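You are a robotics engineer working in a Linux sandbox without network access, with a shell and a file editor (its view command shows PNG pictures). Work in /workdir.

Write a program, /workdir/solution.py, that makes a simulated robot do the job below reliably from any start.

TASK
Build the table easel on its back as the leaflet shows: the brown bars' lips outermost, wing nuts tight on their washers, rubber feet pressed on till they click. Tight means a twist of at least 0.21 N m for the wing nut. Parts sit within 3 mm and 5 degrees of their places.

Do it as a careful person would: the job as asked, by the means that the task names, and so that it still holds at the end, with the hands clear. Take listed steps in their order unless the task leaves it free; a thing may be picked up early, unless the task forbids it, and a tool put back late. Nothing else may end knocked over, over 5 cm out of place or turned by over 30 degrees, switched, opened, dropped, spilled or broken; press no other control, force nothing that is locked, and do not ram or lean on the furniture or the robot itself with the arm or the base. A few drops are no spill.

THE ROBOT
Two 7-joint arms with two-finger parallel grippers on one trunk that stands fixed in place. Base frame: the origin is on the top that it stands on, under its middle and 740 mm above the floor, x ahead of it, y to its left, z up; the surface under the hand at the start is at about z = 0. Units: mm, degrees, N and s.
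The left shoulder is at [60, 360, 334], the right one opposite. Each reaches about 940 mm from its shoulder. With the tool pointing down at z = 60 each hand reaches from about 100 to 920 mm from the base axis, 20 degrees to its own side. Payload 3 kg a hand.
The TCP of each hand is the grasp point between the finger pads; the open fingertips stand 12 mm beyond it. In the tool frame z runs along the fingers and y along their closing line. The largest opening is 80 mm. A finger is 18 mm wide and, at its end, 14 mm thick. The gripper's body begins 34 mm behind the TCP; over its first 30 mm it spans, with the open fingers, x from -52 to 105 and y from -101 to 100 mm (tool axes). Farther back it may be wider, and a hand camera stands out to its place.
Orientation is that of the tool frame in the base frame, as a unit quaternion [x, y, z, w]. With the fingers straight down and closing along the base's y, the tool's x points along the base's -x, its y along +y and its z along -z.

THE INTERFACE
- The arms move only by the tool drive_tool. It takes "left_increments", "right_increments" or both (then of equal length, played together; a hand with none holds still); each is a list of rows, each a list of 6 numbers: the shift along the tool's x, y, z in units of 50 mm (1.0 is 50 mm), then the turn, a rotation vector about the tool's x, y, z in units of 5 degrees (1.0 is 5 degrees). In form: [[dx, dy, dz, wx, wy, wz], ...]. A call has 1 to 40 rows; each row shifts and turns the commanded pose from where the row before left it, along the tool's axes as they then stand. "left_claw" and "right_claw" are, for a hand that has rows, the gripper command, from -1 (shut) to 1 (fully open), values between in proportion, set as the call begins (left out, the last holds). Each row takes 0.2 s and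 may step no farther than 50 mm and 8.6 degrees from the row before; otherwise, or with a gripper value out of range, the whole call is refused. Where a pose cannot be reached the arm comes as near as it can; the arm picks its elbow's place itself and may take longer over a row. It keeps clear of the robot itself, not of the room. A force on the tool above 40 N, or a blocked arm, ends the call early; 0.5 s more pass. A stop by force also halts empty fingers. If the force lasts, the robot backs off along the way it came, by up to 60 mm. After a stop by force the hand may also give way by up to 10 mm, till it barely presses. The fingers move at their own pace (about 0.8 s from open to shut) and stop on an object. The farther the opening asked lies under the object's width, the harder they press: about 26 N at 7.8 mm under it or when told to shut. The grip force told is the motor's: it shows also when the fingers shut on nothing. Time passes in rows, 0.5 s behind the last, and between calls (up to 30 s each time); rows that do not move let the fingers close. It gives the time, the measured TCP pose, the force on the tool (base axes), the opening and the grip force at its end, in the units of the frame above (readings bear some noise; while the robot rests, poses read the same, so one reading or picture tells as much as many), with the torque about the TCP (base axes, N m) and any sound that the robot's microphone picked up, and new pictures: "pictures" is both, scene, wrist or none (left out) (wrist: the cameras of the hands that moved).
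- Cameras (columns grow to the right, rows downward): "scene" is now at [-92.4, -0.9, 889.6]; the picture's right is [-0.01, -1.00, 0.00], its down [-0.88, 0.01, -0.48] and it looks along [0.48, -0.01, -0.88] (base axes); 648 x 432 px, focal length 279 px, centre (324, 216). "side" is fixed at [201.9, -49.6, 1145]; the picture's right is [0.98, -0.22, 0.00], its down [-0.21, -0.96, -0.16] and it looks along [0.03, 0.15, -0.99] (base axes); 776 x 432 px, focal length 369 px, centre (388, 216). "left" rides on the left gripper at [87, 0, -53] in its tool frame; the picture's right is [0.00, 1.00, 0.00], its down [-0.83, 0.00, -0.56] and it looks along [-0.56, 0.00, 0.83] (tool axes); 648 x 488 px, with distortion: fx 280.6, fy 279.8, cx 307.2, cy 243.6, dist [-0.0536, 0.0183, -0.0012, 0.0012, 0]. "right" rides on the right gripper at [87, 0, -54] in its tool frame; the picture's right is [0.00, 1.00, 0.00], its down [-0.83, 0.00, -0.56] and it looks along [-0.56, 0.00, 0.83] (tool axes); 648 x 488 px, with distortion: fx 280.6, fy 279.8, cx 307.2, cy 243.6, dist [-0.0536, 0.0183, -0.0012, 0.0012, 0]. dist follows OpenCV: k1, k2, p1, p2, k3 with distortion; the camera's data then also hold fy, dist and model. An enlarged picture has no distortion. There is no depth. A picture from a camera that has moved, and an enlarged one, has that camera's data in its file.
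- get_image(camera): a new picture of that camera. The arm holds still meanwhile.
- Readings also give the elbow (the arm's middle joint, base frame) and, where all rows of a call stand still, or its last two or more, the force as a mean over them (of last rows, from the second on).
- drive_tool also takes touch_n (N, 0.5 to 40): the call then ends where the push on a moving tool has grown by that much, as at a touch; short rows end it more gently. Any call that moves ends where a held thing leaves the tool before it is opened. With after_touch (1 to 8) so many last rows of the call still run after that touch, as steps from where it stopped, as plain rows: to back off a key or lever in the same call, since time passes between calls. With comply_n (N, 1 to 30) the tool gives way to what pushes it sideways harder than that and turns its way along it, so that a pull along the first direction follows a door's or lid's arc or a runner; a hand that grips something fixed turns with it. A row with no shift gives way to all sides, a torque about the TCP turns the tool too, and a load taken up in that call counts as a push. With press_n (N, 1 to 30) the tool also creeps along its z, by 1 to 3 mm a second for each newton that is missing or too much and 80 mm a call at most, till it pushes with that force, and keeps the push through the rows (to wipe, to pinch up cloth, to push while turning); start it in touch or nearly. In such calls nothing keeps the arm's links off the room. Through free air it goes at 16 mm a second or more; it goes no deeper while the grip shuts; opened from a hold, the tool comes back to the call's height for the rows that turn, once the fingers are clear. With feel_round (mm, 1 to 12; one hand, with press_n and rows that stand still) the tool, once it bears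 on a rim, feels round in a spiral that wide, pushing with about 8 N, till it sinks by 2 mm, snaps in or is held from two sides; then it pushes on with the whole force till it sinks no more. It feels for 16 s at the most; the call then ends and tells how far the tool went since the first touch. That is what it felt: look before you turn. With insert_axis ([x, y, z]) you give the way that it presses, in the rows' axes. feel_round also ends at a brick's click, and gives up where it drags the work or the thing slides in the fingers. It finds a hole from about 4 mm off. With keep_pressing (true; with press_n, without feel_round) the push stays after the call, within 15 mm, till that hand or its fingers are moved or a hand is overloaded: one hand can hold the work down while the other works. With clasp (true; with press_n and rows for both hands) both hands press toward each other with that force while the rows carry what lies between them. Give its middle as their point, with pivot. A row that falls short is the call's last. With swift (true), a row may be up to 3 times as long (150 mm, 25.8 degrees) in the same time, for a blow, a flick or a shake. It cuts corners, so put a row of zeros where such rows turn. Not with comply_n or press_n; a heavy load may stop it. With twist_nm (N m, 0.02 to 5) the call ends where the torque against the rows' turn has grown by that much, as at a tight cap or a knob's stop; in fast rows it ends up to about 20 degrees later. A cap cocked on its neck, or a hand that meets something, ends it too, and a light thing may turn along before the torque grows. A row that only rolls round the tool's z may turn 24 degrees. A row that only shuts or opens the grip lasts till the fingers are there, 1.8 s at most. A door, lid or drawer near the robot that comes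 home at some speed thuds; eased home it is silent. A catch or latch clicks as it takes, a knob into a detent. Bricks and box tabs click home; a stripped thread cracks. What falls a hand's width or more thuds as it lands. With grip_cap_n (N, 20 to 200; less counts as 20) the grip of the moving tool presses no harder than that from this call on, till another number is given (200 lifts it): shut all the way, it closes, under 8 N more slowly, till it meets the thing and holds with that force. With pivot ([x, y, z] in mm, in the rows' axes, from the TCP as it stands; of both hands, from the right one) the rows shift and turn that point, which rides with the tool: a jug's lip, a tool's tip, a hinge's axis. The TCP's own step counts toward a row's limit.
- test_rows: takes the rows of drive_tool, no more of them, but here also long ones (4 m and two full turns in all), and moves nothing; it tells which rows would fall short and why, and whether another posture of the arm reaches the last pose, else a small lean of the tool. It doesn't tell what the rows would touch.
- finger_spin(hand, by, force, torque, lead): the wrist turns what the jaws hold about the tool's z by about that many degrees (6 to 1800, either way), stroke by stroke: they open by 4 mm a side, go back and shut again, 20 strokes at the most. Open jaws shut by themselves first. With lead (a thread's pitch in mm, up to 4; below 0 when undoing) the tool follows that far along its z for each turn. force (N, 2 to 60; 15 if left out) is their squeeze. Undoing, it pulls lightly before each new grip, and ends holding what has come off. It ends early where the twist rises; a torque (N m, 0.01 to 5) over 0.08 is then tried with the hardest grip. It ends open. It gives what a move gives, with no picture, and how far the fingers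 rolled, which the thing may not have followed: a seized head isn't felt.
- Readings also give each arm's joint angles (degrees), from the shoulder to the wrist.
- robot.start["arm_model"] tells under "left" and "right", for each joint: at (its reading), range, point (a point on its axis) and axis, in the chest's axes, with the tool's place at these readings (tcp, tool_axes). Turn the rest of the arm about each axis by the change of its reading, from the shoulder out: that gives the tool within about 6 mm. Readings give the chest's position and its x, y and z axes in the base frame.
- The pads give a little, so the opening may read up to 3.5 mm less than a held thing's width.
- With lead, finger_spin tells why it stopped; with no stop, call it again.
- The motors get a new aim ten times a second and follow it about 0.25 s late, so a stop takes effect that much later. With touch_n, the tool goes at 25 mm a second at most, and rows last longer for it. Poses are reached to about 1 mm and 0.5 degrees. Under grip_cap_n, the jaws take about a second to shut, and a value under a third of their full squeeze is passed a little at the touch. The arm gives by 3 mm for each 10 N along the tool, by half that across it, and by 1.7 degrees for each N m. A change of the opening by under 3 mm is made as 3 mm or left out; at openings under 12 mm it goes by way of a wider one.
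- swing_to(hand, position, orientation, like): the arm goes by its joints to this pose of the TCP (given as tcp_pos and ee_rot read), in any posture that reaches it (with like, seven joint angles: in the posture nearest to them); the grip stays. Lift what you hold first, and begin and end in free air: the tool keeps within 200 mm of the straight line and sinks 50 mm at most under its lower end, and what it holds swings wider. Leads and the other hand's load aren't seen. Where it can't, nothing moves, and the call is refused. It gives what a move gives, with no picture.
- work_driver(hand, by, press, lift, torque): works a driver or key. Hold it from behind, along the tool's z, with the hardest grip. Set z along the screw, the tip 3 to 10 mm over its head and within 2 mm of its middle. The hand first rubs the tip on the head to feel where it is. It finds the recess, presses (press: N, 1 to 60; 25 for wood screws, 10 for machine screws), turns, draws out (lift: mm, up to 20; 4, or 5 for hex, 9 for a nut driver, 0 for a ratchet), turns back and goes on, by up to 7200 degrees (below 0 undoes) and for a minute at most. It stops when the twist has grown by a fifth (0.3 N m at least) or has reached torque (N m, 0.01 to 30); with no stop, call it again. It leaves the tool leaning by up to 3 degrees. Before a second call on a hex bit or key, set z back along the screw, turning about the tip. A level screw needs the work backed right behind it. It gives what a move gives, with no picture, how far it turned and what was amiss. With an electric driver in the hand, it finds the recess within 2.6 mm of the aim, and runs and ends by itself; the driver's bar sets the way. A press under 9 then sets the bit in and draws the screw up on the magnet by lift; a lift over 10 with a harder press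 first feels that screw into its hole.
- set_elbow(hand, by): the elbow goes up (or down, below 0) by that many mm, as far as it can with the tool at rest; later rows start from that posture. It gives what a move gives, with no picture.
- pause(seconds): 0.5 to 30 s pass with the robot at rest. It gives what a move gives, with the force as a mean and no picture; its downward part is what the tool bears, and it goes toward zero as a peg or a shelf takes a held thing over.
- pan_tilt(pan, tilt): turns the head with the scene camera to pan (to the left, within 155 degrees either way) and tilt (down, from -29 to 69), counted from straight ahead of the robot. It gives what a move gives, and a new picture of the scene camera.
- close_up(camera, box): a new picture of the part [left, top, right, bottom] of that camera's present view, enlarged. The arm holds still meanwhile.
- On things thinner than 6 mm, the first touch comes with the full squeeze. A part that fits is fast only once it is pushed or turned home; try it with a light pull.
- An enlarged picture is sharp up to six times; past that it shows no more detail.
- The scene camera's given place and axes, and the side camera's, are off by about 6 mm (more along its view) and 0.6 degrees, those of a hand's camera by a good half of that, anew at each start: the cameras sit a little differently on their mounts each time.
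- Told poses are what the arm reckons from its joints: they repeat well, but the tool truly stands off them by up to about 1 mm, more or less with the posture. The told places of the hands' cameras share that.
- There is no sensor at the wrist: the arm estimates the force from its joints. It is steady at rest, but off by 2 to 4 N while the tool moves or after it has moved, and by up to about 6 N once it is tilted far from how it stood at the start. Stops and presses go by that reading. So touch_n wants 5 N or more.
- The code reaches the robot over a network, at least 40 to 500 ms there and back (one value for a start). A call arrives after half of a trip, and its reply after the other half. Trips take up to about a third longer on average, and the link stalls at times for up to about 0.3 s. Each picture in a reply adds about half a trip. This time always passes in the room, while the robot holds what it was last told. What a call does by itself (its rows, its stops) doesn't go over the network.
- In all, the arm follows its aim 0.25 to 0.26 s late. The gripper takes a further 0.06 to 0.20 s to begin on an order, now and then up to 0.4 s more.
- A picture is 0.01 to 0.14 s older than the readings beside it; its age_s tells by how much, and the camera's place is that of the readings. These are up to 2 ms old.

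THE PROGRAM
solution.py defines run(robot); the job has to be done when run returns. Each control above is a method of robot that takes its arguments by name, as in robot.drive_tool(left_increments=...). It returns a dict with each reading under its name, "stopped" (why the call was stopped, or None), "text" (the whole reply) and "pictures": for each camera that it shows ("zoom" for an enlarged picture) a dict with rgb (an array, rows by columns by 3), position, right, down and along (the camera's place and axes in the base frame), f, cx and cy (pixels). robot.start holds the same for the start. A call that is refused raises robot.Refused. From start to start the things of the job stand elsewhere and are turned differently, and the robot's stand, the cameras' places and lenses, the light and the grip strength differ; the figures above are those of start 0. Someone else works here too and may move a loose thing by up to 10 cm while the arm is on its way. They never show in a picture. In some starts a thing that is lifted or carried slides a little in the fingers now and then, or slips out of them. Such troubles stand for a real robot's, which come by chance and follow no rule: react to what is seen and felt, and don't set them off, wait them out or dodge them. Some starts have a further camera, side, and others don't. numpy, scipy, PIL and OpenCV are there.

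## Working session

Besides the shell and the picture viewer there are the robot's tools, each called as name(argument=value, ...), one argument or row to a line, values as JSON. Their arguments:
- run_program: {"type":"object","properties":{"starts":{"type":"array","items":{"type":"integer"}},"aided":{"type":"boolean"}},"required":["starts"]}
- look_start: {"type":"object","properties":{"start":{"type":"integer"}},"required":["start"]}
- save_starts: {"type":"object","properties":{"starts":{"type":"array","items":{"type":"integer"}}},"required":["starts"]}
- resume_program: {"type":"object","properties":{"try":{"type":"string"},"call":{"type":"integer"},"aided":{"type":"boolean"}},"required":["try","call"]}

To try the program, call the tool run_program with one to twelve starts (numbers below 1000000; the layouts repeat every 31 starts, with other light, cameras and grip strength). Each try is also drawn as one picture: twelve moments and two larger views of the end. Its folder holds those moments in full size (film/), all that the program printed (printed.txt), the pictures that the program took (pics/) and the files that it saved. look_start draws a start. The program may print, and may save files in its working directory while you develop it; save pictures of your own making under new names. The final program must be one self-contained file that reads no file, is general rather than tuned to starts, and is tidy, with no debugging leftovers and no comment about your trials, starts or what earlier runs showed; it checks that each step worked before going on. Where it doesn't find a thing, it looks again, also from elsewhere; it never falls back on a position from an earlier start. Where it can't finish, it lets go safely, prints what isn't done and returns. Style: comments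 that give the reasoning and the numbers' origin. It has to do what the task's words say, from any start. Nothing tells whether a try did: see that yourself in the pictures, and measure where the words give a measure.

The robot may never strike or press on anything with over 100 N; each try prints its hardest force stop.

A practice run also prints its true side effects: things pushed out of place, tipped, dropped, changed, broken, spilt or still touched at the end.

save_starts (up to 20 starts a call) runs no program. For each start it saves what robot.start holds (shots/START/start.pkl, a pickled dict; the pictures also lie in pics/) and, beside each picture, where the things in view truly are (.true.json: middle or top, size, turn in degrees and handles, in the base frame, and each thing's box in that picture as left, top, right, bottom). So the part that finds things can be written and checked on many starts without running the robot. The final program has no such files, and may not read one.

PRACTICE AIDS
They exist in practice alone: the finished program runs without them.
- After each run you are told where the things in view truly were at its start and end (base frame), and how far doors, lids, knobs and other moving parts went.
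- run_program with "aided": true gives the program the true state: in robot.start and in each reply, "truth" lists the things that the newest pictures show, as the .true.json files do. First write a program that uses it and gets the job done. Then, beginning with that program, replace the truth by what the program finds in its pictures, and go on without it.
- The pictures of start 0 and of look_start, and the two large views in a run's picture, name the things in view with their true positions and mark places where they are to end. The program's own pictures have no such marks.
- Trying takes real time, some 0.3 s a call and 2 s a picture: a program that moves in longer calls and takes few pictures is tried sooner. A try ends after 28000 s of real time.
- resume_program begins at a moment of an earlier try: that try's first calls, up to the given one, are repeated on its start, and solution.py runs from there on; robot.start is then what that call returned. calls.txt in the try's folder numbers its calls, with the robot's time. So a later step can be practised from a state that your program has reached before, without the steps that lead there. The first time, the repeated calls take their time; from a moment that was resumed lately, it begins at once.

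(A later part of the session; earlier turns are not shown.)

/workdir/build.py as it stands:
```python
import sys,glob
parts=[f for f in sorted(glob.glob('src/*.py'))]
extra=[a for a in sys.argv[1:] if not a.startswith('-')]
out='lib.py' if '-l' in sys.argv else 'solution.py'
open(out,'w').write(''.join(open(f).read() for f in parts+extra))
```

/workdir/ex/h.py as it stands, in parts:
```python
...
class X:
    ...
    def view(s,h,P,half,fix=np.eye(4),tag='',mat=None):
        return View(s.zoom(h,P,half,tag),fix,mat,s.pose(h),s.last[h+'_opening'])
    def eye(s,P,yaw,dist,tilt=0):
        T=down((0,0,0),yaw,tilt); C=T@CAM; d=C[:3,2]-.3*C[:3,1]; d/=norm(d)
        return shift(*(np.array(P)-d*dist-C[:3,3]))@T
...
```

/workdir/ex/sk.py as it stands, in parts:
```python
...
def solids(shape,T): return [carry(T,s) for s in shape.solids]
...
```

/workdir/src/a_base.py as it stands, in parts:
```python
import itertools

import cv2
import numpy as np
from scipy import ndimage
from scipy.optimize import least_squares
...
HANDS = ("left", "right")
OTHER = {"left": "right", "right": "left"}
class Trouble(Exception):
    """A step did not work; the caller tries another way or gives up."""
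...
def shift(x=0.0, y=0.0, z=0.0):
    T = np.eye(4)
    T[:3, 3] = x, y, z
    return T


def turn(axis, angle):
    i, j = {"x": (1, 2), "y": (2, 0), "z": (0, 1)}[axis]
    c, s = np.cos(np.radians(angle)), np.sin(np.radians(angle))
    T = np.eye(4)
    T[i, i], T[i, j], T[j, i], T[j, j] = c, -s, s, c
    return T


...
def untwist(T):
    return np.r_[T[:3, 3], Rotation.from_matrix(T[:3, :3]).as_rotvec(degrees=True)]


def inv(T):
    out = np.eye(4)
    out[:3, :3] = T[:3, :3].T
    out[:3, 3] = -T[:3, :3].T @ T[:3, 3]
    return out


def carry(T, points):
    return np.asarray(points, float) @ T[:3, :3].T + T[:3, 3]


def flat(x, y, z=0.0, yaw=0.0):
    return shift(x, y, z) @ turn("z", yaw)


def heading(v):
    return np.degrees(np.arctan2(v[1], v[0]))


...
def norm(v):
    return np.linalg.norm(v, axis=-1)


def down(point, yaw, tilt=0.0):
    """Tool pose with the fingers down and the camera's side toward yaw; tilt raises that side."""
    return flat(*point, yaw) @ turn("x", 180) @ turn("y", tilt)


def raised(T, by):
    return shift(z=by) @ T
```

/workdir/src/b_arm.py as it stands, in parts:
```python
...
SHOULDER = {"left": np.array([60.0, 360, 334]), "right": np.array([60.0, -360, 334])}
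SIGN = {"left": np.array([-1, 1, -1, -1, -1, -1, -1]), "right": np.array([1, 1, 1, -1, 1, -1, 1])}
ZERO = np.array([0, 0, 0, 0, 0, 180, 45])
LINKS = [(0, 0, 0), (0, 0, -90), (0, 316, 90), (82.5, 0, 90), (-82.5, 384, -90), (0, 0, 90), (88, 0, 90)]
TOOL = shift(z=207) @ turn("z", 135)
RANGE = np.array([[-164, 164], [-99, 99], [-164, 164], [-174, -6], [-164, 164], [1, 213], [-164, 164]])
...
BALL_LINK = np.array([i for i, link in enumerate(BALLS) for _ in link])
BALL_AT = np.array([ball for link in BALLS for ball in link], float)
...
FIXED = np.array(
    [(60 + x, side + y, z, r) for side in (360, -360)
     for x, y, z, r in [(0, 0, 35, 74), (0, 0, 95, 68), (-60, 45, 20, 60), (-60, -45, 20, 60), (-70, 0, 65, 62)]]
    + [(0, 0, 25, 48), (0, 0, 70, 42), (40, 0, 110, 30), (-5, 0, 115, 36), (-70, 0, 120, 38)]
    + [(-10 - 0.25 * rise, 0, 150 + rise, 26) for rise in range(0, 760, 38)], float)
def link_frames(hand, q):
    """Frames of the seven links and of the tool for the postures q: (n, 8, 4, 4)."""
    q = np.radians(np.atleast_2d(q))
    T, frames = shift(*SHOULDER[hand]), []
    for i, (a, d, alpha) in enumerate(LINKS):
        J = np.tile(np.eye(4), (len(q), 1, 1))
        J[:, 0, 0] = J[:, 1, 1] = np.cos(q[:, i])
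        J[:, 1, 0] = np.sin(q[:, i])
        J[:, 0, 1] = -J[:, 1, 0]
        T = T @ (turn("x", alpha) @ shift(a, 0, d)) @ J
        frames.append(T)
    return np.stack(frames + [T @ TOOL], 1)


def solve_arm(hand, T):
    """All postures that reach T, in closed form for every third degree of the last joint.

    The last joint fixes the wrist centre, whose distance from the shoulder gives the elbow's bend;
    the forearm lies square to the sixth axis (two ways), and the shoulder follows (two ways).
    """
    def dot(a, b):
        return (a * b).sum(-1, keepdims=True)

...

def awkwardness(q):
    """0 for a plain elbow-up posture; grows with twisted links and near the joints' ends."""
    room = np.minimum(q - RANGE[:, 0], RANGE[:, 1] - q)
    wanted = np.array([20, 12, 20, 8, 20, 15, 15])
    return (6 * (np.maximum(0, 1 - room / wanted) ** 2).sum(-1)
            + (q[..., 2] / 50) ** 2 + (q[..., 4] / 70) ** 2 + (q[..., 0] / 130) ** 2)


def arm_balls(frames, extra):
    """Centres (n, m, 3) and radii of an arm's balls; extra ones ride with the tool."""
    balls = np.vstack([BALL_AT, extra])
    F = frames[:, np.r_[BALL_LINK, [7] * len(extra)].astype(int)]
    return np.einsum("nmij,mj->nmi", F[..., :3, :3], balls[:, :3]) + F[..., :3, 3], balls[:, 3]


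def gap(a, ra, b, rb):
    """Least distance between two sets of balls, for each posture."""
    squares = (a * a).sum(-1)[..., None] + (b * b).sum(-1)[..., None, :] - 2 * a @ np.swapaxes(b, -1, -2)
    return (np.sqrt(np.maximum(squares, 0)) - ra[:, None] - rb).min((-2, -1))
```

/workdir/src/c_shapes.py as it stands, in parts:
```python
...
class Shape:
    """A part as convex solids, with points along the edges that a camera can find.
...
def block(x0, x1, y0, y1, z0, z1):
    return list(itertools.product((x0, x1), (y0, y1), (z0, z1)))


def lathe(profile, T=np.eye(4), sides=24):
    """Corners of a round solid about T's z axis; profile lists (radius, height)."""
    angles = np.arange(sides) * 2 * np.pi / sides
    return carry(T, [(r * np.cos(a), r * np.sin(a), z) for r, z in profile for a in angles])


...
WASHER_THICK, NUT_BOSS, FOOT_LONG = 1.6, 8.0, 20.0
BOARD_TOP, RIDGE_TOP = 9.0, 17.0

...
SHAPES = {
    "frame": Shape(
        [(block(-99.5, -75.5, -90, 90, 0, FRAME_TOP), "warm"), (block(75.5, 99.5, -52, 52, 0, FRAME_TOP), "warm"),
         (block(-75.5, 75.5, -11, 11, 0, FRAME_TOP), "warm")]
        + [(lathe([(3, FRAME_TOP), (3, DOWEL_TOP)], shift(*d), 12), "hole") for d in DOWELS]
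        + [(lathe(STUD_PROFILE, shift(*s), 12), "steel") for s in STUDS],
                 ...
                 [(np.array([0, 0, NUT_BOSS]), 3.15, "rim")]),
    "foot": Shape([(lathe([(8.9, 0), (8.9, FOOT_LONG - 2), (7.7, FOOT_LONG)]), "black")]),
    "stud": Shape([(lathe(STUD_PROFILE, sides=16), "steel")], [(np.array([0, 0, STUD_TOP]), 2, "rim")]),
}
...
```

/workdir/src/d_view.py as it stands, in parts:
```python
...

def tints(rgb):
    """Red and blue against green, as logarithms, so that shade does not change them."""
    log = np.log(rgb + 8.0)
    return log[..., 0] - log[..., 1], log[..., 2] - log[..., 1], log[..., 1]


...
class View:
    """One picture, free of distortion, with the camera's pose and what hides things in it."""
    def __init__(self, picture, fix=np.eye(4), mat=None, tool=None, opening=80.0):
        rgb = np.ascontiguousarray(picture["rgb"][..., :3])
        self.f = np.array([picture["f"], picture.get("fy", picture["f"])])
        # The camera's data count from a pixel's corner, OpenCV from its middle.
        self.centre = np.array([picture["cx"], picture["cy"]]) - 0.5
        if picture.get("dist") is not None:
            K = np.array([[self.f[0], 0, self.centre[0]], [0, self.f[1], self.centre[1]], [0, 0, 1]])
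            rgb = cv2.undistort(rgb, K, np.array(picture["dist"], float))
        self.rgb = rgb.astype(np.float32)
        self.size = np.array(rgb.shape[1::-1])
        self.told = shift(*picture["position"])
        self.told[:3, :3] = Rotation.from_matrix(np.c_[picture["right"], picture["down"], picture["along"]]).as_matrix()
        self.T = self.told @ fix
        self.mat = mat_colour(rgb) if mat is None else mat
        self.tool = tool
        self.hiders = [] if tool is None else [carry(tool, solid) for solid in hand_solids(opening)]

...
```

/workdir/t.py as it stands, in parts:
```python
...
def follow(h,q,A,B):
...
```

```bash
cd /workdir
grep -h "STOP" runs/02*/log.txt runs/01*/log.txt | sed 's/.*STOP//' | sed 's/[0-9.]\+/N/g' | sort | uniq -c | sort -rn | head -12 | cut -c1-500
grep -h "out of reach" runs/0*/log.txt | sed 's/.*\[["'"'"']/ /' | head -3 | cut -c1-500; grep -h "feel\|sank\|felt" runs/01*/log.txt | head -4 | cut -c100-700
python3 - <<'E'
import pickle,numpy as np
for i in (0,3,9,17,30):
    s=pickle.load(open(f'/workdir/shots/{i}/start.pkl','rb')); print(s['chest position'],s['chest axes'],s['left_tcp_pos'],s['right_tcp_pos'],s['arm_model']['left'][0] if isinstance(s['arm_model']['left'],list) else list(s['arm_model']['left']))
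print(list(s)); print({k:(v if k!='rgb' else v.shape) for k,v in s['pictures']['left'].items()})
E
```

```text
     12  stopped in row N (right hand): the force on the tool changed by as much as was asked; the commanded pose now lies on the row's line, as far along as the tool got ["stopped in row N (right hand): the force on the tool changed by as much as was asked; the commanded pose now lies on the row's line, as far along as the tool got"]
      3  the jaws are shut, and hold nothing ['stops so far: N, the hardest at N N', 'fingers rolled: N', 'strokes: N', 'stopped: the jaws are shut, and hold nothing']
      3  the jaws are shut, and hold nothing ['stops so far: N', 'fingers rolled: N', 'strokes: N', 'stopped: the jaws are shut, and hold nothing']
      3  stopped in row N (left hand): the force on the tool changed by as much as was asked; the commanded pose now lies on the row's line, as far along as the tool got ["stopped in row N (left hand): the force on the tool changed by as much as was asked; the commanded pose now lies on the row's line, as far along as the tool got"]
      2  stopped in row N (right hand): the torque grew by the amount asked; the commanded pose is now the measured one ['stopped in row N (right hand): the torque grew by the amount asked; the commanded pose is now the measured one']
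      1  stopped in row N (right hand): the torque grew by the amount asked; the commanded pose is now the measured one ['stops so far: N', 'stopped in row N (right hand): the torque grew by the amount asked; the commanded pose is now the measured one']
      1  stopped in row N (right hand): the held thing left the tool; the commanded pose is now the measured one ['stopped in row N (right hand): the held thing left the tool; the commanded pose is now the measured one']
      1  stopped in row N (right hand): the force on the tool passed its limit at N N (the readings are from after the stop); the commanded pose is now the measured one ['stops so far: N, the hardest at N N', 'stopped in row N (right hand): the force on the tool passed its limit at N N (the readings are from after the stop); the commanded pose is now the measured one']
      1  stopped in row N (right hand): the arm was blocked (arm near the robot's body); the commanded pose is now the measured one ['right hand out of reach, approached as far as the arm can: row N (row N: joint N at its end (N is at the shoulder); short by N mm and N degrees)', 'stops so far: N', "stopped in row N (right hand): the arm was blocked (arm near the robot's body); the commanded pose is now the measured one"]
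      1  stopped in row N (right hand): it sank and bears again, or is held from two sides; the commanded pose is now the measured one ['the right tool went since the first touch: [N, -N, -N]', 'stopped in row N (right hand): it sank and bears again, or is held from two sides; the commanded pose is now the measured one']
 right hand out of reach, approached as far as the arm can: row 3 (row 3: joint 4 at its end (1 is at the shoulder); short by 18.0 mm and 0.0 degrees)']
 right hand out of reach, approached as far as the arm can: row 4 (row 4: joint 4 at its end (1 is at the shoulder); short by 18.0 mm and 0.0 degrees)']
 right hand out of reach, approached as far as the arm can: row 2 (row 2: joint 4 at its end (1 is at the shoulder); short by 8.0 mm and 0.0 degrees)']
[-0.33 -0.11  0.08] open 16.8 26.0 STOP stopped in row 3 (right hand): it sank and bears again, or is held from two sides; the commanded pose is now the measured one ['the right tool went since the first touch: [1.0, -0.3, -8.3]', 'stopped in row 3 (right hand): it sank and bears again, or is held from two sides; the commanded pose is now the measured one']

[-0.0, -0.1, 334.0] [[1.0, 0.0004, 0.0], [-0.0004, 1.0, 0.0], [0.0, 0.0, 1.0]] [532.2, 272.9, 274.2] [569.3, -264.7, 305.0] ['at', 'range', 'point', 'axis', 'slides', 'tcp', 'tool_axes']
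[-0.0, 0.1, 334.1] [[1.0, 0.0, 0.0], [0.0, 1.0, 0.0], [0.0, 0.0, 1.0]] [497.7, 451.2, 291.2] [558.0, -44.8, 309.5] ['at', 'range', 'point', 'axis', 'slides', 'tcp', 'tool_axes']
[-0.0, 0.1, 334.0] [[1.0, 0.0, 0.0], [0.0, 1.0, 0.0], [0.0, 0.0, 1.0]] [490.0, 270.7, 275.9] [624.4, -180.2, 320.9] ['at', 'range', 'point', 'axis', 'slides', 'tcp', 'tool_axes']
[0.2, 0.2, 334.0] [[1.0, 0.0004, 0.0], [-0.0004, 1.0, 0.0], [0.0, 0.0, 1.0]] [561.6, -70.3, 348.2] [68.8, -779.6, 311.8] ['at', 'range', 'point', 'axis', 'slides', 'tcp', 'tool_axes']
[0.1, -0.1, 334.0] [[1.0, 0.0004, 0.0], [-0.0004, 1.0, 0.0], [0.0, 0.0, 1.0]] [583.5, 104.5, 256.0] [462.5, -273.0, 330.7] ['at', 'range', 'point', 'axis', 'slides', 'tcp', 'tool_axes']
['stopped', 'text', 't', 'left_tcp_pos', 'left_ee_rot', 'left_force', 'left_wrist_torque', 'left_opening', 'left_gripper_force', 'left_joint angles', 'left_elbow', 'right_tcp_pos', 'right_ee_rot', 'right_force', 'right_wrist_torque', 'right_opening', 'right_gripper_force', 'right_joint angles', 'right_elbow', 'chest position', 'chest axes', 'pictures', 'arm_model']
{'position': array([497.8, 104.2, 309.3]), 'right': array([-7.0e-04,  1.0e+00,  1.2e-03]), 'down': array([ 8.278e-01, -1.000e-04,  5.610e-01]), 'along': array([ 0.561 ,  0.0014, -0.8278]), 'f': 280.6, 'cx': 307.2, 'cy': 243.6, 'fy': 279.8, 'dist': array([-0.0536,  0.0183, -0.0012,  0.0012,  0.    ]), 'model': 'radial', 'age_s': 0.047, 'rgb': (488, 648, 3)}
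```

```bash
cd /workdir && python3 - <<'E'
s=open('src/a_base.py').read()
s=s.replace('''import itertools

import cv2''','''import itertools
from collections import namedtuple
from functools import lru_cache

import cv2''')
s=s.replace('''def raised(T, by):
    return shift(z=by) @ T
''','''def raised(T, by):
    return shift(z=by) @ T


def at_least(T, z):
    return raised(T, max(0, z - T[2, 3]))


def lean(T):
    """How far T's z axis is from upright."""
    return np.degrees(np.arccos(np.clip(T[2, 2], -1, 1)))


def between(A, B, step, angle):
    """Poses on the straight way from A to B, B included, no farther apart than step and angle."""
    way, spin = B[:3, 3] - A[:3, 3], untwist(inv(A) @ B)[3:]
    count = max(1, int(np.ceil(max(norm(way) / step, norm(spin) / angle) - 1e-6)))
    shares = np.arange(1, count + 1)[:, None] / count
    poses = np.tile(A, (count, 1, 1))
    poses[:, :3, :3] = A[:3, :3] @ Rotation.from_rotvec(shares * spin, degrees=True).as_matrix()
    poses[:, :3, 3] += shares * way
    return list(poses)
''')
open('src/a_base.py','w').write(s)
s=open('src/b_arm.py').read()
s=s.replace('''LINKS = [(0, 0, 0), (0, 0, -90), (0, 316, 90), (82.5, 0, 90), (-82.5, 384, -90), (0, 0, 90), (88, 0, 90)]
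''','''LINKS = np.array([turn("x", alpha) @ shift(a, 0, d) for a, d, alpha in [
    (0, 0, 0), (0, 0, -90), (0, 316, 90), (82.5, 0, 90), (-82.5, 384, -90), (0, 0, 90), (88, 0, 90)]])
''')
a=s.index('    q = np.radians(np.atleast_2d(q))'); b=s.index('def solve_arm')
s=s[:a]+'''    q = np.radians(np.atleast_2d(q))
    joints = np.zeros(q.shape + (4, 4))
    joints[..., 0, 0] = joints[..., 1, 1] = np.cos(q)
    joints[..., 1, 0] = np.sin(q)
    joints[..., 0, 1] = -joints[..., 1, 0]
    joints[..., 2, 2] = joints[..., 3, 3] = 1
    steps, frames = LINKS @ joints, np.empty((len(q), 8, 4, 4))
    T = shift(*SHOULDER[hand])
    for i in range(7):
        T = frames[:, i] = T @ steps[:, i]
    frames[:, 7] = T @ TOOL
    return frames


'''+s[b:]
s=s.replace('''def awkwardness(q):''','''def glide(hand, q, poses):
    """The postures that rows through these poses lead to: the arm moves its joints the least it can."""
    path = [np.array(q, float)]
    frames = link_frames(hand, q)[0]
    for A, B in zip([frames[7]] + list(poses), poses):
        for T in between(A, B, 30, 8):
            axes, arms = frames[:7, :3, 2], frames[7, :3, 3] - frames[:7, :3, 3]
            J = np.r_[np.cross(axes, arms).T / 200, axes.T]     # 200 mm weigh as much as a radian
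            R = T[:3, :3] @ frames[7, :3, :3].T
            miss = np.r_[(T[:3, 3] - frames[7, :3, 3]) / 200, (R - R.T)[[2, 0, 1], [1, 2, 0]] / 2]
            step = np.degrees(J.T @ np.linalg.solve(J @ J.T + 1e-6 * np.eye(6), miss))
            # Near a singular posture the joints would race; such a path counts as out of range.
            path.append(path[-1] + step if abs(step).max() < 30 else RANGE[:, 1] + 1.0)
            if ((path[-1] < RANGE[:, 0]) | (path[-1] > RANGE[:, 1])).any():
                return np.array(path)
            frames = link_frames(hand, path[-1])[0]
    return np.array(path)


def awkwardness(q):''')
a=s.index('def arm_balls'); b=s.index('def gap')
s=s[:a]+'''def arm_balls(frames):
    """The centres (n, m, 3) of an arm's balls."""
    F = frames[:, BALL_LINK]
    return (F[..., :3, :3] @ BALL_AT[:, :3, None])[..., 0] + F[..., :3, 3]


'''+s[b:]
open('src/b_arm.py','w').write(s)

s=open('src/c_shapes.py').read()
s=s.replace('''    "foot": Shape([(lathe([(8.9, 0), (8.9, FOOT_LONG - 2), (7.7, FOOT_LONG)]), "black")]),
''','''    "foot": Shape([(lathe([(8, 0), (9, FOOT_LONG - 2), (7.7, FOOT_LONG)]), "black")]),
    "board": Shape([(block(-100, 100, -70, 70, 0, BOARD_TOP), "board"),
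                    (block(-95, 95, RIDGE_AT - 5, RIDGE_AT + 5, BOARD_TOP, RIDGE_TOP), "board")]),
    "leaflet": Shape([(block(0, 193, -210, 210, 0, 0)[::2] + [(96.5, y, 265) for y in (-210, 210)], "paper")], step=10),
''')
s=s.replace("BOARD_TOP, RIDGE_TOP = 9.0, 17.0","BOARD_TOP, RIDGE_TOP, RIDGE_AT = 9.0, 17.0, -48.0")
open('src/c_shapes.py','w').write(s)
E
cat > src/e_space.py <<'E'


# ---------------------------------------------------------------- free space

MAP_CORNER, MAP_SIZE = np.array([-150, -1100]), np.array([1000, 2000])     # the table, in cells of 1 mm
Plan = namedtuple("Plan", "hand poses q cost")      # q is the posture at the first pose


def skin(x0, x1, y0, y1, z0, z1, step):
    """Points all over a box."""
    ticks = [np.linspace(a, b, int(np.ceil((b - a) / step)) + 1) for a, b in ((x0, x1), (y0, y1), (z0, z1))]
    points = np.stack(np.meshgrid(*ticks), -1).reshape(-1, 3)
    return points[((points == (x0, y0, z0)) | (points == (x1, y1, z1))).any(1)]


@lru_cache(None)
def hand_points(opening):
    """Points on the fingers, the hand's body, the box behind it and the camera, in the tool frame."""
    points = [skin(-20, 20, -102, 102, -90, -33, 11), skin(-53, -20, -26, 26, -80, -44, 12),
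              skin(66, 91, -23, 23, -80, -48, 12), skin(91, 105, -23, 23, -85, -66, 12)]
    for side in (1, -1):
        inner = opening / 2
        finger = [skin(-9, 9, inner, inner + 14, -6, 12, 4.7), skin(-10, 10, inner + 8, inner + 20, -21, -13, 8),
                  skin(-11, 11, inner + 10, inner + 27, -33, -22, 8)]
        points += [part * (1, side, 1) for part in finger]
    return np.vstack(points)


def parked(hand):
    """Where an idle hand waits: high, and out on its own side."""
    side = 1 if hand == "left" else -1
    return down((330, 620 * side, 400), 180 + 40 * side, 20)


@lru_cache(None)
def parked_posture(hand):
    q = solve_arm(hand, parked(hand))
    return q[awkwardness(q).argmin()]


class Space:
    """The room as the arms must respect it: a map of heights for what is low, faces for what is tall.

    Under a map of heights a hand that is clear somewhere is clear all the way up from there, so
    hands come and go straight up and down.
    """

    def __init__(self, heights=None, tall=()):
        self.heights = np.zeros(MAP_SIZE, np.uint8) if heights is None else heights
        self.tall = list(tall)

    def plus(self, solids, margin=1):
        heights = self.heights.copy()
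        for corners in solids:
            cells = corners[:, :2] - MAP_CORNER
            low = np.clip(cells.min(0) - margin - 2, 0, MAP_SIZE - 1).astype(int)
            high = np.clip(cells.max(0) + margin + 3, low + 1, MAP_SIZE).astype(int)
            patch = np.zeros(high - low, np.uint8)
            hull = cv2.convexHull(((cells - low)[:, ::-1] * 8).round().astype(np.int32))
            cv2.fillConvexPoly(patch, hull, int(np.clip(np.ceil(corners[:, 2].max()), 0, 255)), shift=3)
            window = heights[low[0]:high[0], low[1]:high[1]]
            np.maximum(window, cv2.dilate(patch, disc(margin)), out=window)
        return Space(heights, self.tall)

    def height(self, points):
        cells = np.clip((points[..., :2] - MAP_CORNER + 0.5).astype(int), 0, MAP_SIZE - 1)
        return self.heights[cells[..., 0], cells[..., 1]]

    def off_tall(self, points):
        """How far, at least, each point is from all tall things."""
        apart = np.full(points.shape[:-1], 1e3)
        for faces in self.tall:
            apart = np.minimum(apart, (points @ faces[:, :3].T + faces[:, 3]).max(-1))
        return apart

    def headroom(self, poses, points, margin=10):
        """For each pose, how high these points of it stand over what is under them; -1000 by a tall thing."""
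        poses = np.reshape(poses, (-1, 4, 4))
        placed = points @ poses[:, :3, :3].transpose(0, 2, 1) + poses[:, None, :3, 3]
        room = (placed[..., 2] - self.height(placed)).min(1)
        return np.where(self.off_tall(placed).min(1) > margin, room, -1e3)

    def admits(self, hand, q, beside=None):
        """Which postures keep the arm off itself, the other arm (in the posture beside) and the room.

        The gaps are those from which on the robot's own guard lets an arm pass.
        """
        q = np.atleast_2d(q)
        balls, radii = arm_balls(link_frames(hand, q)), BALL_AT[:, 3]
        other = arm_balls(link_frames(OTHER[hand], parked_posture(OTHER[hand]) if beside is None else beside))
        root, moving, outer, links = BALL_LINK < 2, BALL_LINK > 1, BALL_LINK > 3, (BALL_LINK > 1) & (BALL_LINK < 7)
        return (((q >= RANGE[:, 0]) & (q <= RANGE[:, 1])).all(1)
                & (gap(balls[:, outer], radii[outer], balls[:, root], radii[root]) > 15)
                & (gap(balls[:, moving], radii[moving], FIXED[:, :3], FIXED[:, 3]) > 12)
                & (gap(balls[:, moving], radii[moving], other, radii) > 38)
                & ((self.off_tall(balls[:, links]) - radii[links]).min(1) > 10)
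                & ((balls[:, links, 2] - radii[links] - self.height(balls[:, links])).min(1) > 15))

    def postures(self, hand, T, beside=None):
        """The admitted postures that reach T, plainest first; only the plainest few."""
        q = solve_arm(hand, T)
        cost = awkwardness(q)
        q = q[cost.argsort()][:(cost < 9).sum()]
        for batch in (q[:6], q[6:30:2], q[30::4]):
            if len(batch) and len(found := batch[self.admits(hand, batch, beside)]):
                return found
        return q[:0]

    def strain(self, hand, T, beside=None):
        q = self.postures(hand, T, beside)
        return awkwardness(q[0]) if len(q) else np.inf

    def plan(self, hand, poses, key=-1, beside=None):
        """A plan for rows through these poses, with the posture chosen at poses[key]; or None."""
        key %= len(poses)
        q = self.postures(hand, poses[key], beside)
        for start in q[np.unique([0, len(q) // 2, len(q) - 1])] if len(q) else ():
            path = np.vstack([glide(hand, start, poses[:key][::-1])[::-1], glide(hand, start, poses[key + 1:])])
            if self.admits(hand, path, beside).all():
                return Plan(hand, list(poses), path[0], awkwardness(path).max())
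        return None
E
cat > src/f_move.py <<'E'


# ---------------------------------------------------------------- moving and looking

CAMERA_AT = np.array([87, 0, -53.5])        # a hand's camera in its tool frame, near enough for aiming
CRUISE = 15                                 # headroom for a hand and its load on the way


class Slipped(Trouble):
    """The hand has lost what it held."""


def facing(point, yaw, tilt, angle, distance):
    """The tool pose whose camera has point at that distance, angle degrees off the fingers' line."""
    T = down((0, 0, 0), yaw, tilt)
    ray = turn("y", -angle)[:3, 2]
    return shift(*(point - carry(T, CAMERA_AT + distance * ray))) @ T


class Link:
    """The robot, with its newest readings."""

    def __init__(self, robot):
        self.robot, self.reading = robot, robot.start
        self.arms = {hand: Arm(self, hand) for hand in HANDS}

    def call(self, control, **arguments):
        self.reading = getattr(self.robot, control)(**arguments)
        return self.reading


class Arm:
    """One arm. Rows go on from the pose last commanded, so that pose is kept here as aim."""

    def __init__(self, link, hand):
        self.link, self.hand = link, hand
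        self.aim = self.pose
        self.load = None            # points of what the hand carries, in the tool frame
        self.anchored = False       # whether it holds the easel for the other hand
        self.fix = np.eye(4)        # how the camera truly sits, from where it is told to
        self.calibrated = False
        self.mat = None
        self.lens = View(link.reading["pictures"][hand])
        self.mount = inv(self.pose) @ self.lens.told

    @property
    def other(self):
        return self.link.arms[OTHER[self.hand]]

    def read(self, name):
        return np.array(self.link.reading[f"{self.hand}_{name}"], float)

    @property
    def pose(self):
        T = shift(*self.read("tcp_pos"))
        T[:3, :3] = Rotation.from_quat(self.read("ee_rot")).as_matrix()
        return T

    @property
    def q(self):
        return SIGN[self.hand] * self.read("joint angles") + ZERO

    @property
    def opening(self):
        return float(self.read("opening"))

    def go(self, *poses, step=35, angle=8, opening=None, rest=0, **options):
        """Rows through these poses, then rest rows that stand still. Gives why they ended early, if they did."""
        aims = [self.aim]
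        for T in poses:
            aims += between(aims[-1], T, step, angle)
        aims += aims[-1:] * rest
        if opening is not None:
            options[f"{self.hand}_claw"] = opening / 40 - 1
        for first in range(0, len(aims) - 1, 40):
            part = aims[first:first + 41]
            options[f"{self.hand}_increments"] = [
                (untwist(inv(A) @ B) / (50, 50, 50, 5, 5, 5)).tolist() for A, B in zip(part, part[1:])]
            reply = self.link.call("drive_tool", **options)
            self.aim = part[-1]
            if self.judge(reply, part[-1][:3, 3] - part[0][:3, 3]):
                return reply["stopped"]
        return None

    def judge(self, reply, way=None):
        """Keep aim true after a call, and raise Trouble if it ended in a way that wasn't asked for."""
        why, short = reply["stopped"] or "", "out of reach" in reply["text"]
        if "on the row's line" in why and norm(way) > 0.1:
            way = way / norm(way)
            self.aim = shift(*way * (way @ (self.pose - self.aim)[:3, 3])) @ self.aim
        elif why or short:
            self.aim = self.pose
        if self.load is not None and ("left the tool" in why or self.opening < 1):
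            self.load = None
            raise Slipped("a part slipped out of the fingers")
        if short or "blocked" in why or "passed its limit" in why:
            raise Trouble(f"the {self.hand} arm fell short or met something")
        return bool(why)

    def resync(self):
        """In free air the tool keeps within 0.8 mm and 0.4 degrees of its aim; any more is an error of aim."""
        miss = untwist(inv(self.aim) @ self.pose)
        if norm(miss[:3]) > 1.2 or norm(miss[3:]) > 0.6:
            self.aim = self.pose

    def grip(self, opening):
        self.go(rest=1, opening=opening)

    def rise(self, by, **options):
        self.go(raised(self.aim, by), **options)

    def sink(self, T, force=6, step=4):
        """Go to T gently; tells whether a touch ended the move."""
        return self.go(T, step=step, touch_n=force) is not None

    def swing(self, T, q):
        try:
            reply = self.link.call(
                "swing_to", hand=self.hand, position=T[:3, 3].tolist(),
                orientation=Rotation.from_matrix(T[:3, :3]).as_quat().tolist(), like=((q - ZERO) * SIGN[self.hand]).tolist())
        except self.link.robot.Refused:
            return False
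        self.aim = T
        self.judge(reply)
        return True

    def clear(self, space, path, headroom, margin=10):
        """Whether the arm, its hand and its load are clear in all these postures."""
        if not space.admits(self.hand, path, self.other.q).all():
            return False
        poses, points = link_frames(self.hand, path)[:, 7], hand_points(10 * int(np.ceil(self.opening / 10)))
        if self.load is not None:
            points = np.vstack([points, self.load])
            if headroom > 0:
                robot = np.vstack([FIXED, np.c_[arm_balls(link_frames(self.other.hand, self.other.q))[0], BALL_AT[:, 3]]])
                placed = np.array([carry(T, self.load) for T in poses])
                if gap(placed, np.zeros(len(self.load)), robot[:, :3], robot[:, 3]).min() < 3:
                    return False
        return space.headroom(poses, points, margin).min() > headroom

    def can_follow(self, space, q, plan):
        path = glide(self.hand, q, plan.poses[1:])
        return space.admits(self.hand, path, self.other.q).all() and awkwardness(path).max() < plan.cost + 1

    def by_rows(self, space, plan):
        """Poses for a low way up, across and down to the plan's first pose, if rows can get there."""
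        start, goal = self.aim, plan.poses[0]
        arc = link_frames(self.hand, np.linspace(self.q, plan.q, 9)[1:-1])[:, 7]
        line = arc.copy()
        line[:, :3, 3] = np.linspace(start[:3, 3], goal[:3, 3], 9)[1:-1]
        ways = ([[]] if norm(untwist(inv(start) @ goal)[3:]) < 150 else []) + [line, arc]
        for level, way in itertools.product((0, 110, 160, 240, 330, 400), ways):
            across = [at_least(T, level) for T in (*way, goal)]
            up = glide(self.hand, self.q, [at_least(start, level)])
            over = glide(self.hand, up[-1], across)
            if self.clear(space, over, CRUISE) and self.clear(space, up, -99, 0):
                last = glide(self.hand, over[-1], [goal])
                if self.clear(space, last, -99) and self.can_follow(space, last[-1], plan):
                    poses = [at_least(start, level)] + across + [goal]
                    return [B for A, B in zip([start] + poses, poses) if abs(A - B).max() > 1e-6]
        return None

    def by_swing(self, space, plan):
        """Swing at the lowest level that leaves room for a swing's sag; tells whether it got there."""
        goal = plan.poses[0]
        for level in (150, 220, 330, 400):
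            up = glide(self.hand, self.q, [at_least(self.aim, level)])
            last = glide(self.hand, plan.q, [at_least(goal, level)])
            if not (self.clear(space, up, -99, 0) and self.clear(space, last, -99)):
                continue
            over = np.linspace(up[-1], last[-1], 24)
            # Above the leaflets the robot may find its own way round itself.
            if self.clear(space, over, 45, 20) or level == 400:
                if self.aim[2, 3] < level:
                    self.go(at_least(self.aim, level))
                if self.swing(at_least(goal, level), last[-1]):
                    if goal[2, 3] < level:
                        self.go(goal)
                    return True
        return False

    def travel(self, space, plan):
        """Bring the tool to the plan's first pose, in a posture from which the rest of it can follow."""
        if not self.other.anchored:
            self.other.make_way(space, plan)
        for _ in range(2):
            poses = self.by_rows(space, plan)
            if poses is not None:
                self.go(*poses)
                return self.resync()
            if self.by_swing(space, plan):
                return None
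            if not self.other.anchored:
                self.other.park(space)
            self.park(space)
        raise Trouble(f"the {self.hand} arm found no way")

    def park(self, space):
        if norm((self.aim - parked(self.hand))[:3, 3]) < 5:
            return
        plan = Plan(self.hand, [parked(self.hand)], parked_posture(self.hand), 0.5)
        poses = self.by_rows(space, plan)
        if poses is not None:
            self.go(*poses)
        elif not self.by_swing(space, plan):
            self.go(at_least(self.aim, min(400, self.aim[2, 3] + 100)))
            if not self.swing(plan.poses[0], plan.q):
                raise Trouble(f"the {self.hand} arm could not draw back")

    def make_way(self, space, plan):
        """Park, unless this arm is well away from the other's plan."""
        theirs = np.vstack([np.linspace(self.other.q, plan.q, 6), glide(plan.hand, plan.q, plan.poses[1:])])
        radii = BALL_AT[:, 3]
        if gap(arm_balls(link_frames(plan.hand, theirs)), radii, arm_balls(link_frames(self.hand, self.q)), radii).min() < 170:
            self.park(space)

    def look(self, point=None, radius=None):
        """A picture of the ball of that radius round point, enlarged up to six times; or the whole view."""
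        width, height = self.lens.size
        half, centre = width / 2, self.lens.size / 2
        if point is not None:
            x, y, z = carry(inv(self.pose @ self.mount @ self.fix), point)
            z = max(z, 20)
            slope = np.array([x, y]) / z
            # A ball looks larger off the lens's axis, and the lens draws it in by 5 % at 45 degrees.
            half = np.clip(self.lens.f[0] * radius / z * np.hypot(1, norm(slope)) * 4 / 3, width / 12, half)
            centre = self.lens.centre + self.lens.f * slope * (1 - 0.04 * min(slope @ slope, 1.5))
        half = half * np.array([1, height / width])
        centre = np.clip(centre, half, self.lens.size - half)
        box = [int(v) for v in np.r_[centre - half, centre + half].round()]
        picture = self.link.robot.close_up(camera=self.hand, box=box)["pictures"]["zoom"]
        return View(picture, self.fix, self.mat, self.pose, self.opening)
E
python3 - <<'E'
s=open('/workdir/src/d_view.py').read()
s=s.replace('''def tints(rgb):''','''def disc(radius):
    return cv2.getStructuringElement(cv2.MORPH_ELLIPSE, (2 * int(radius) + 1,) * 2)


def tints(rgb):''')
s=s.replace("self.tool = tool\n","self.tool, self.opening = tool, opening\n")
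open('/workdir/src/d_view.py','w').write(s)
E
cat > ex/cap.py <<'E'

import pickle,time
def run(robot):
    link=Link(robot); space=Space(); A=link.arms; out=dict(survey=[],cal=[],truth=list(robot.start['truth']))
    f=open('log.txt','w')
    def keep(arm,tag,point=None,radius=None):
        r0=robot.close_up
        v=arm.look(point,radius); v.rgb=v.rgb.astype(np.uint8); d=dict(v.__dict__); d['hand']=arm.hand; d['q']=arm.q; out.setdefault(tag,[]).append(d)
        return v
    try:
        for arm in A.values(): arm.go(at_least(arm.aim,400),opening=80)
        for h,ys in (('left',(560,330,100)),('right',(-800,-590,-360,-130))):
            for y in ys:
                t=time.process_time()
                A[h].travel(space,space.plan(h,[down((400,y,400),180,20)])); print(h,y,link.reading['t'],time.process_time()-t,file=f)
                keep(A[h],'survey'); out['truth']+=robot.get_image(camera=h)['truth']
        F=[t for t in out['truth'] if 'frame' in t['name']][0]; P=np.r_[F['centre'][:2],14]
        space=Space(tall=[np.array([[-1,0,0,720.]])]+[ConvexHull(carry(flat(*t['centre'][:2],0,t['yaw']+90)@shift(-96.5),SHAPES['leaflet'].solids[0])).equations for t in out['truth'] if 'leaflet' in t['name']])
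        for h in ('right','left'):
            base=heading(SHOULDER[h]-P); A[h].grip(30)
            for dy,tilt,angle,dist in ((0,20,25,330),(0,0,30,200),(70,0,25,230),(140,0,30,260),(-50,0,25,230),(0,0,12,300)):
                T=facing(P,base+dy*(1 if h=='x' else 1),tilt,angle,dist); plan=space.plan(h,[T])
                if plan is None or space.headroom(T,hand_points(30))<30: print(h,dy,'no plan',file=f); continue
                t=time.process_time(); A[h].travel(space,plan); print(h,dy,link.reading['t'],time.process_time()-t,A[h].q.round(),file=f)
                keep(A[h],'cal',P,130)
                if dy in (0,140) and tilt==0: keep(A[h],'pads',carry(A[h].pose,(9,0,0)),27)
    except Exception:
        import traceback; print(traceback.format_exc(),file=f)
    pickle.dump(out,open('cap.pkl','wb')); print('\n'*3000)
E
python3 build.py ex/cap.py && python3 -c "import solution"
```

```text
(no output)
```

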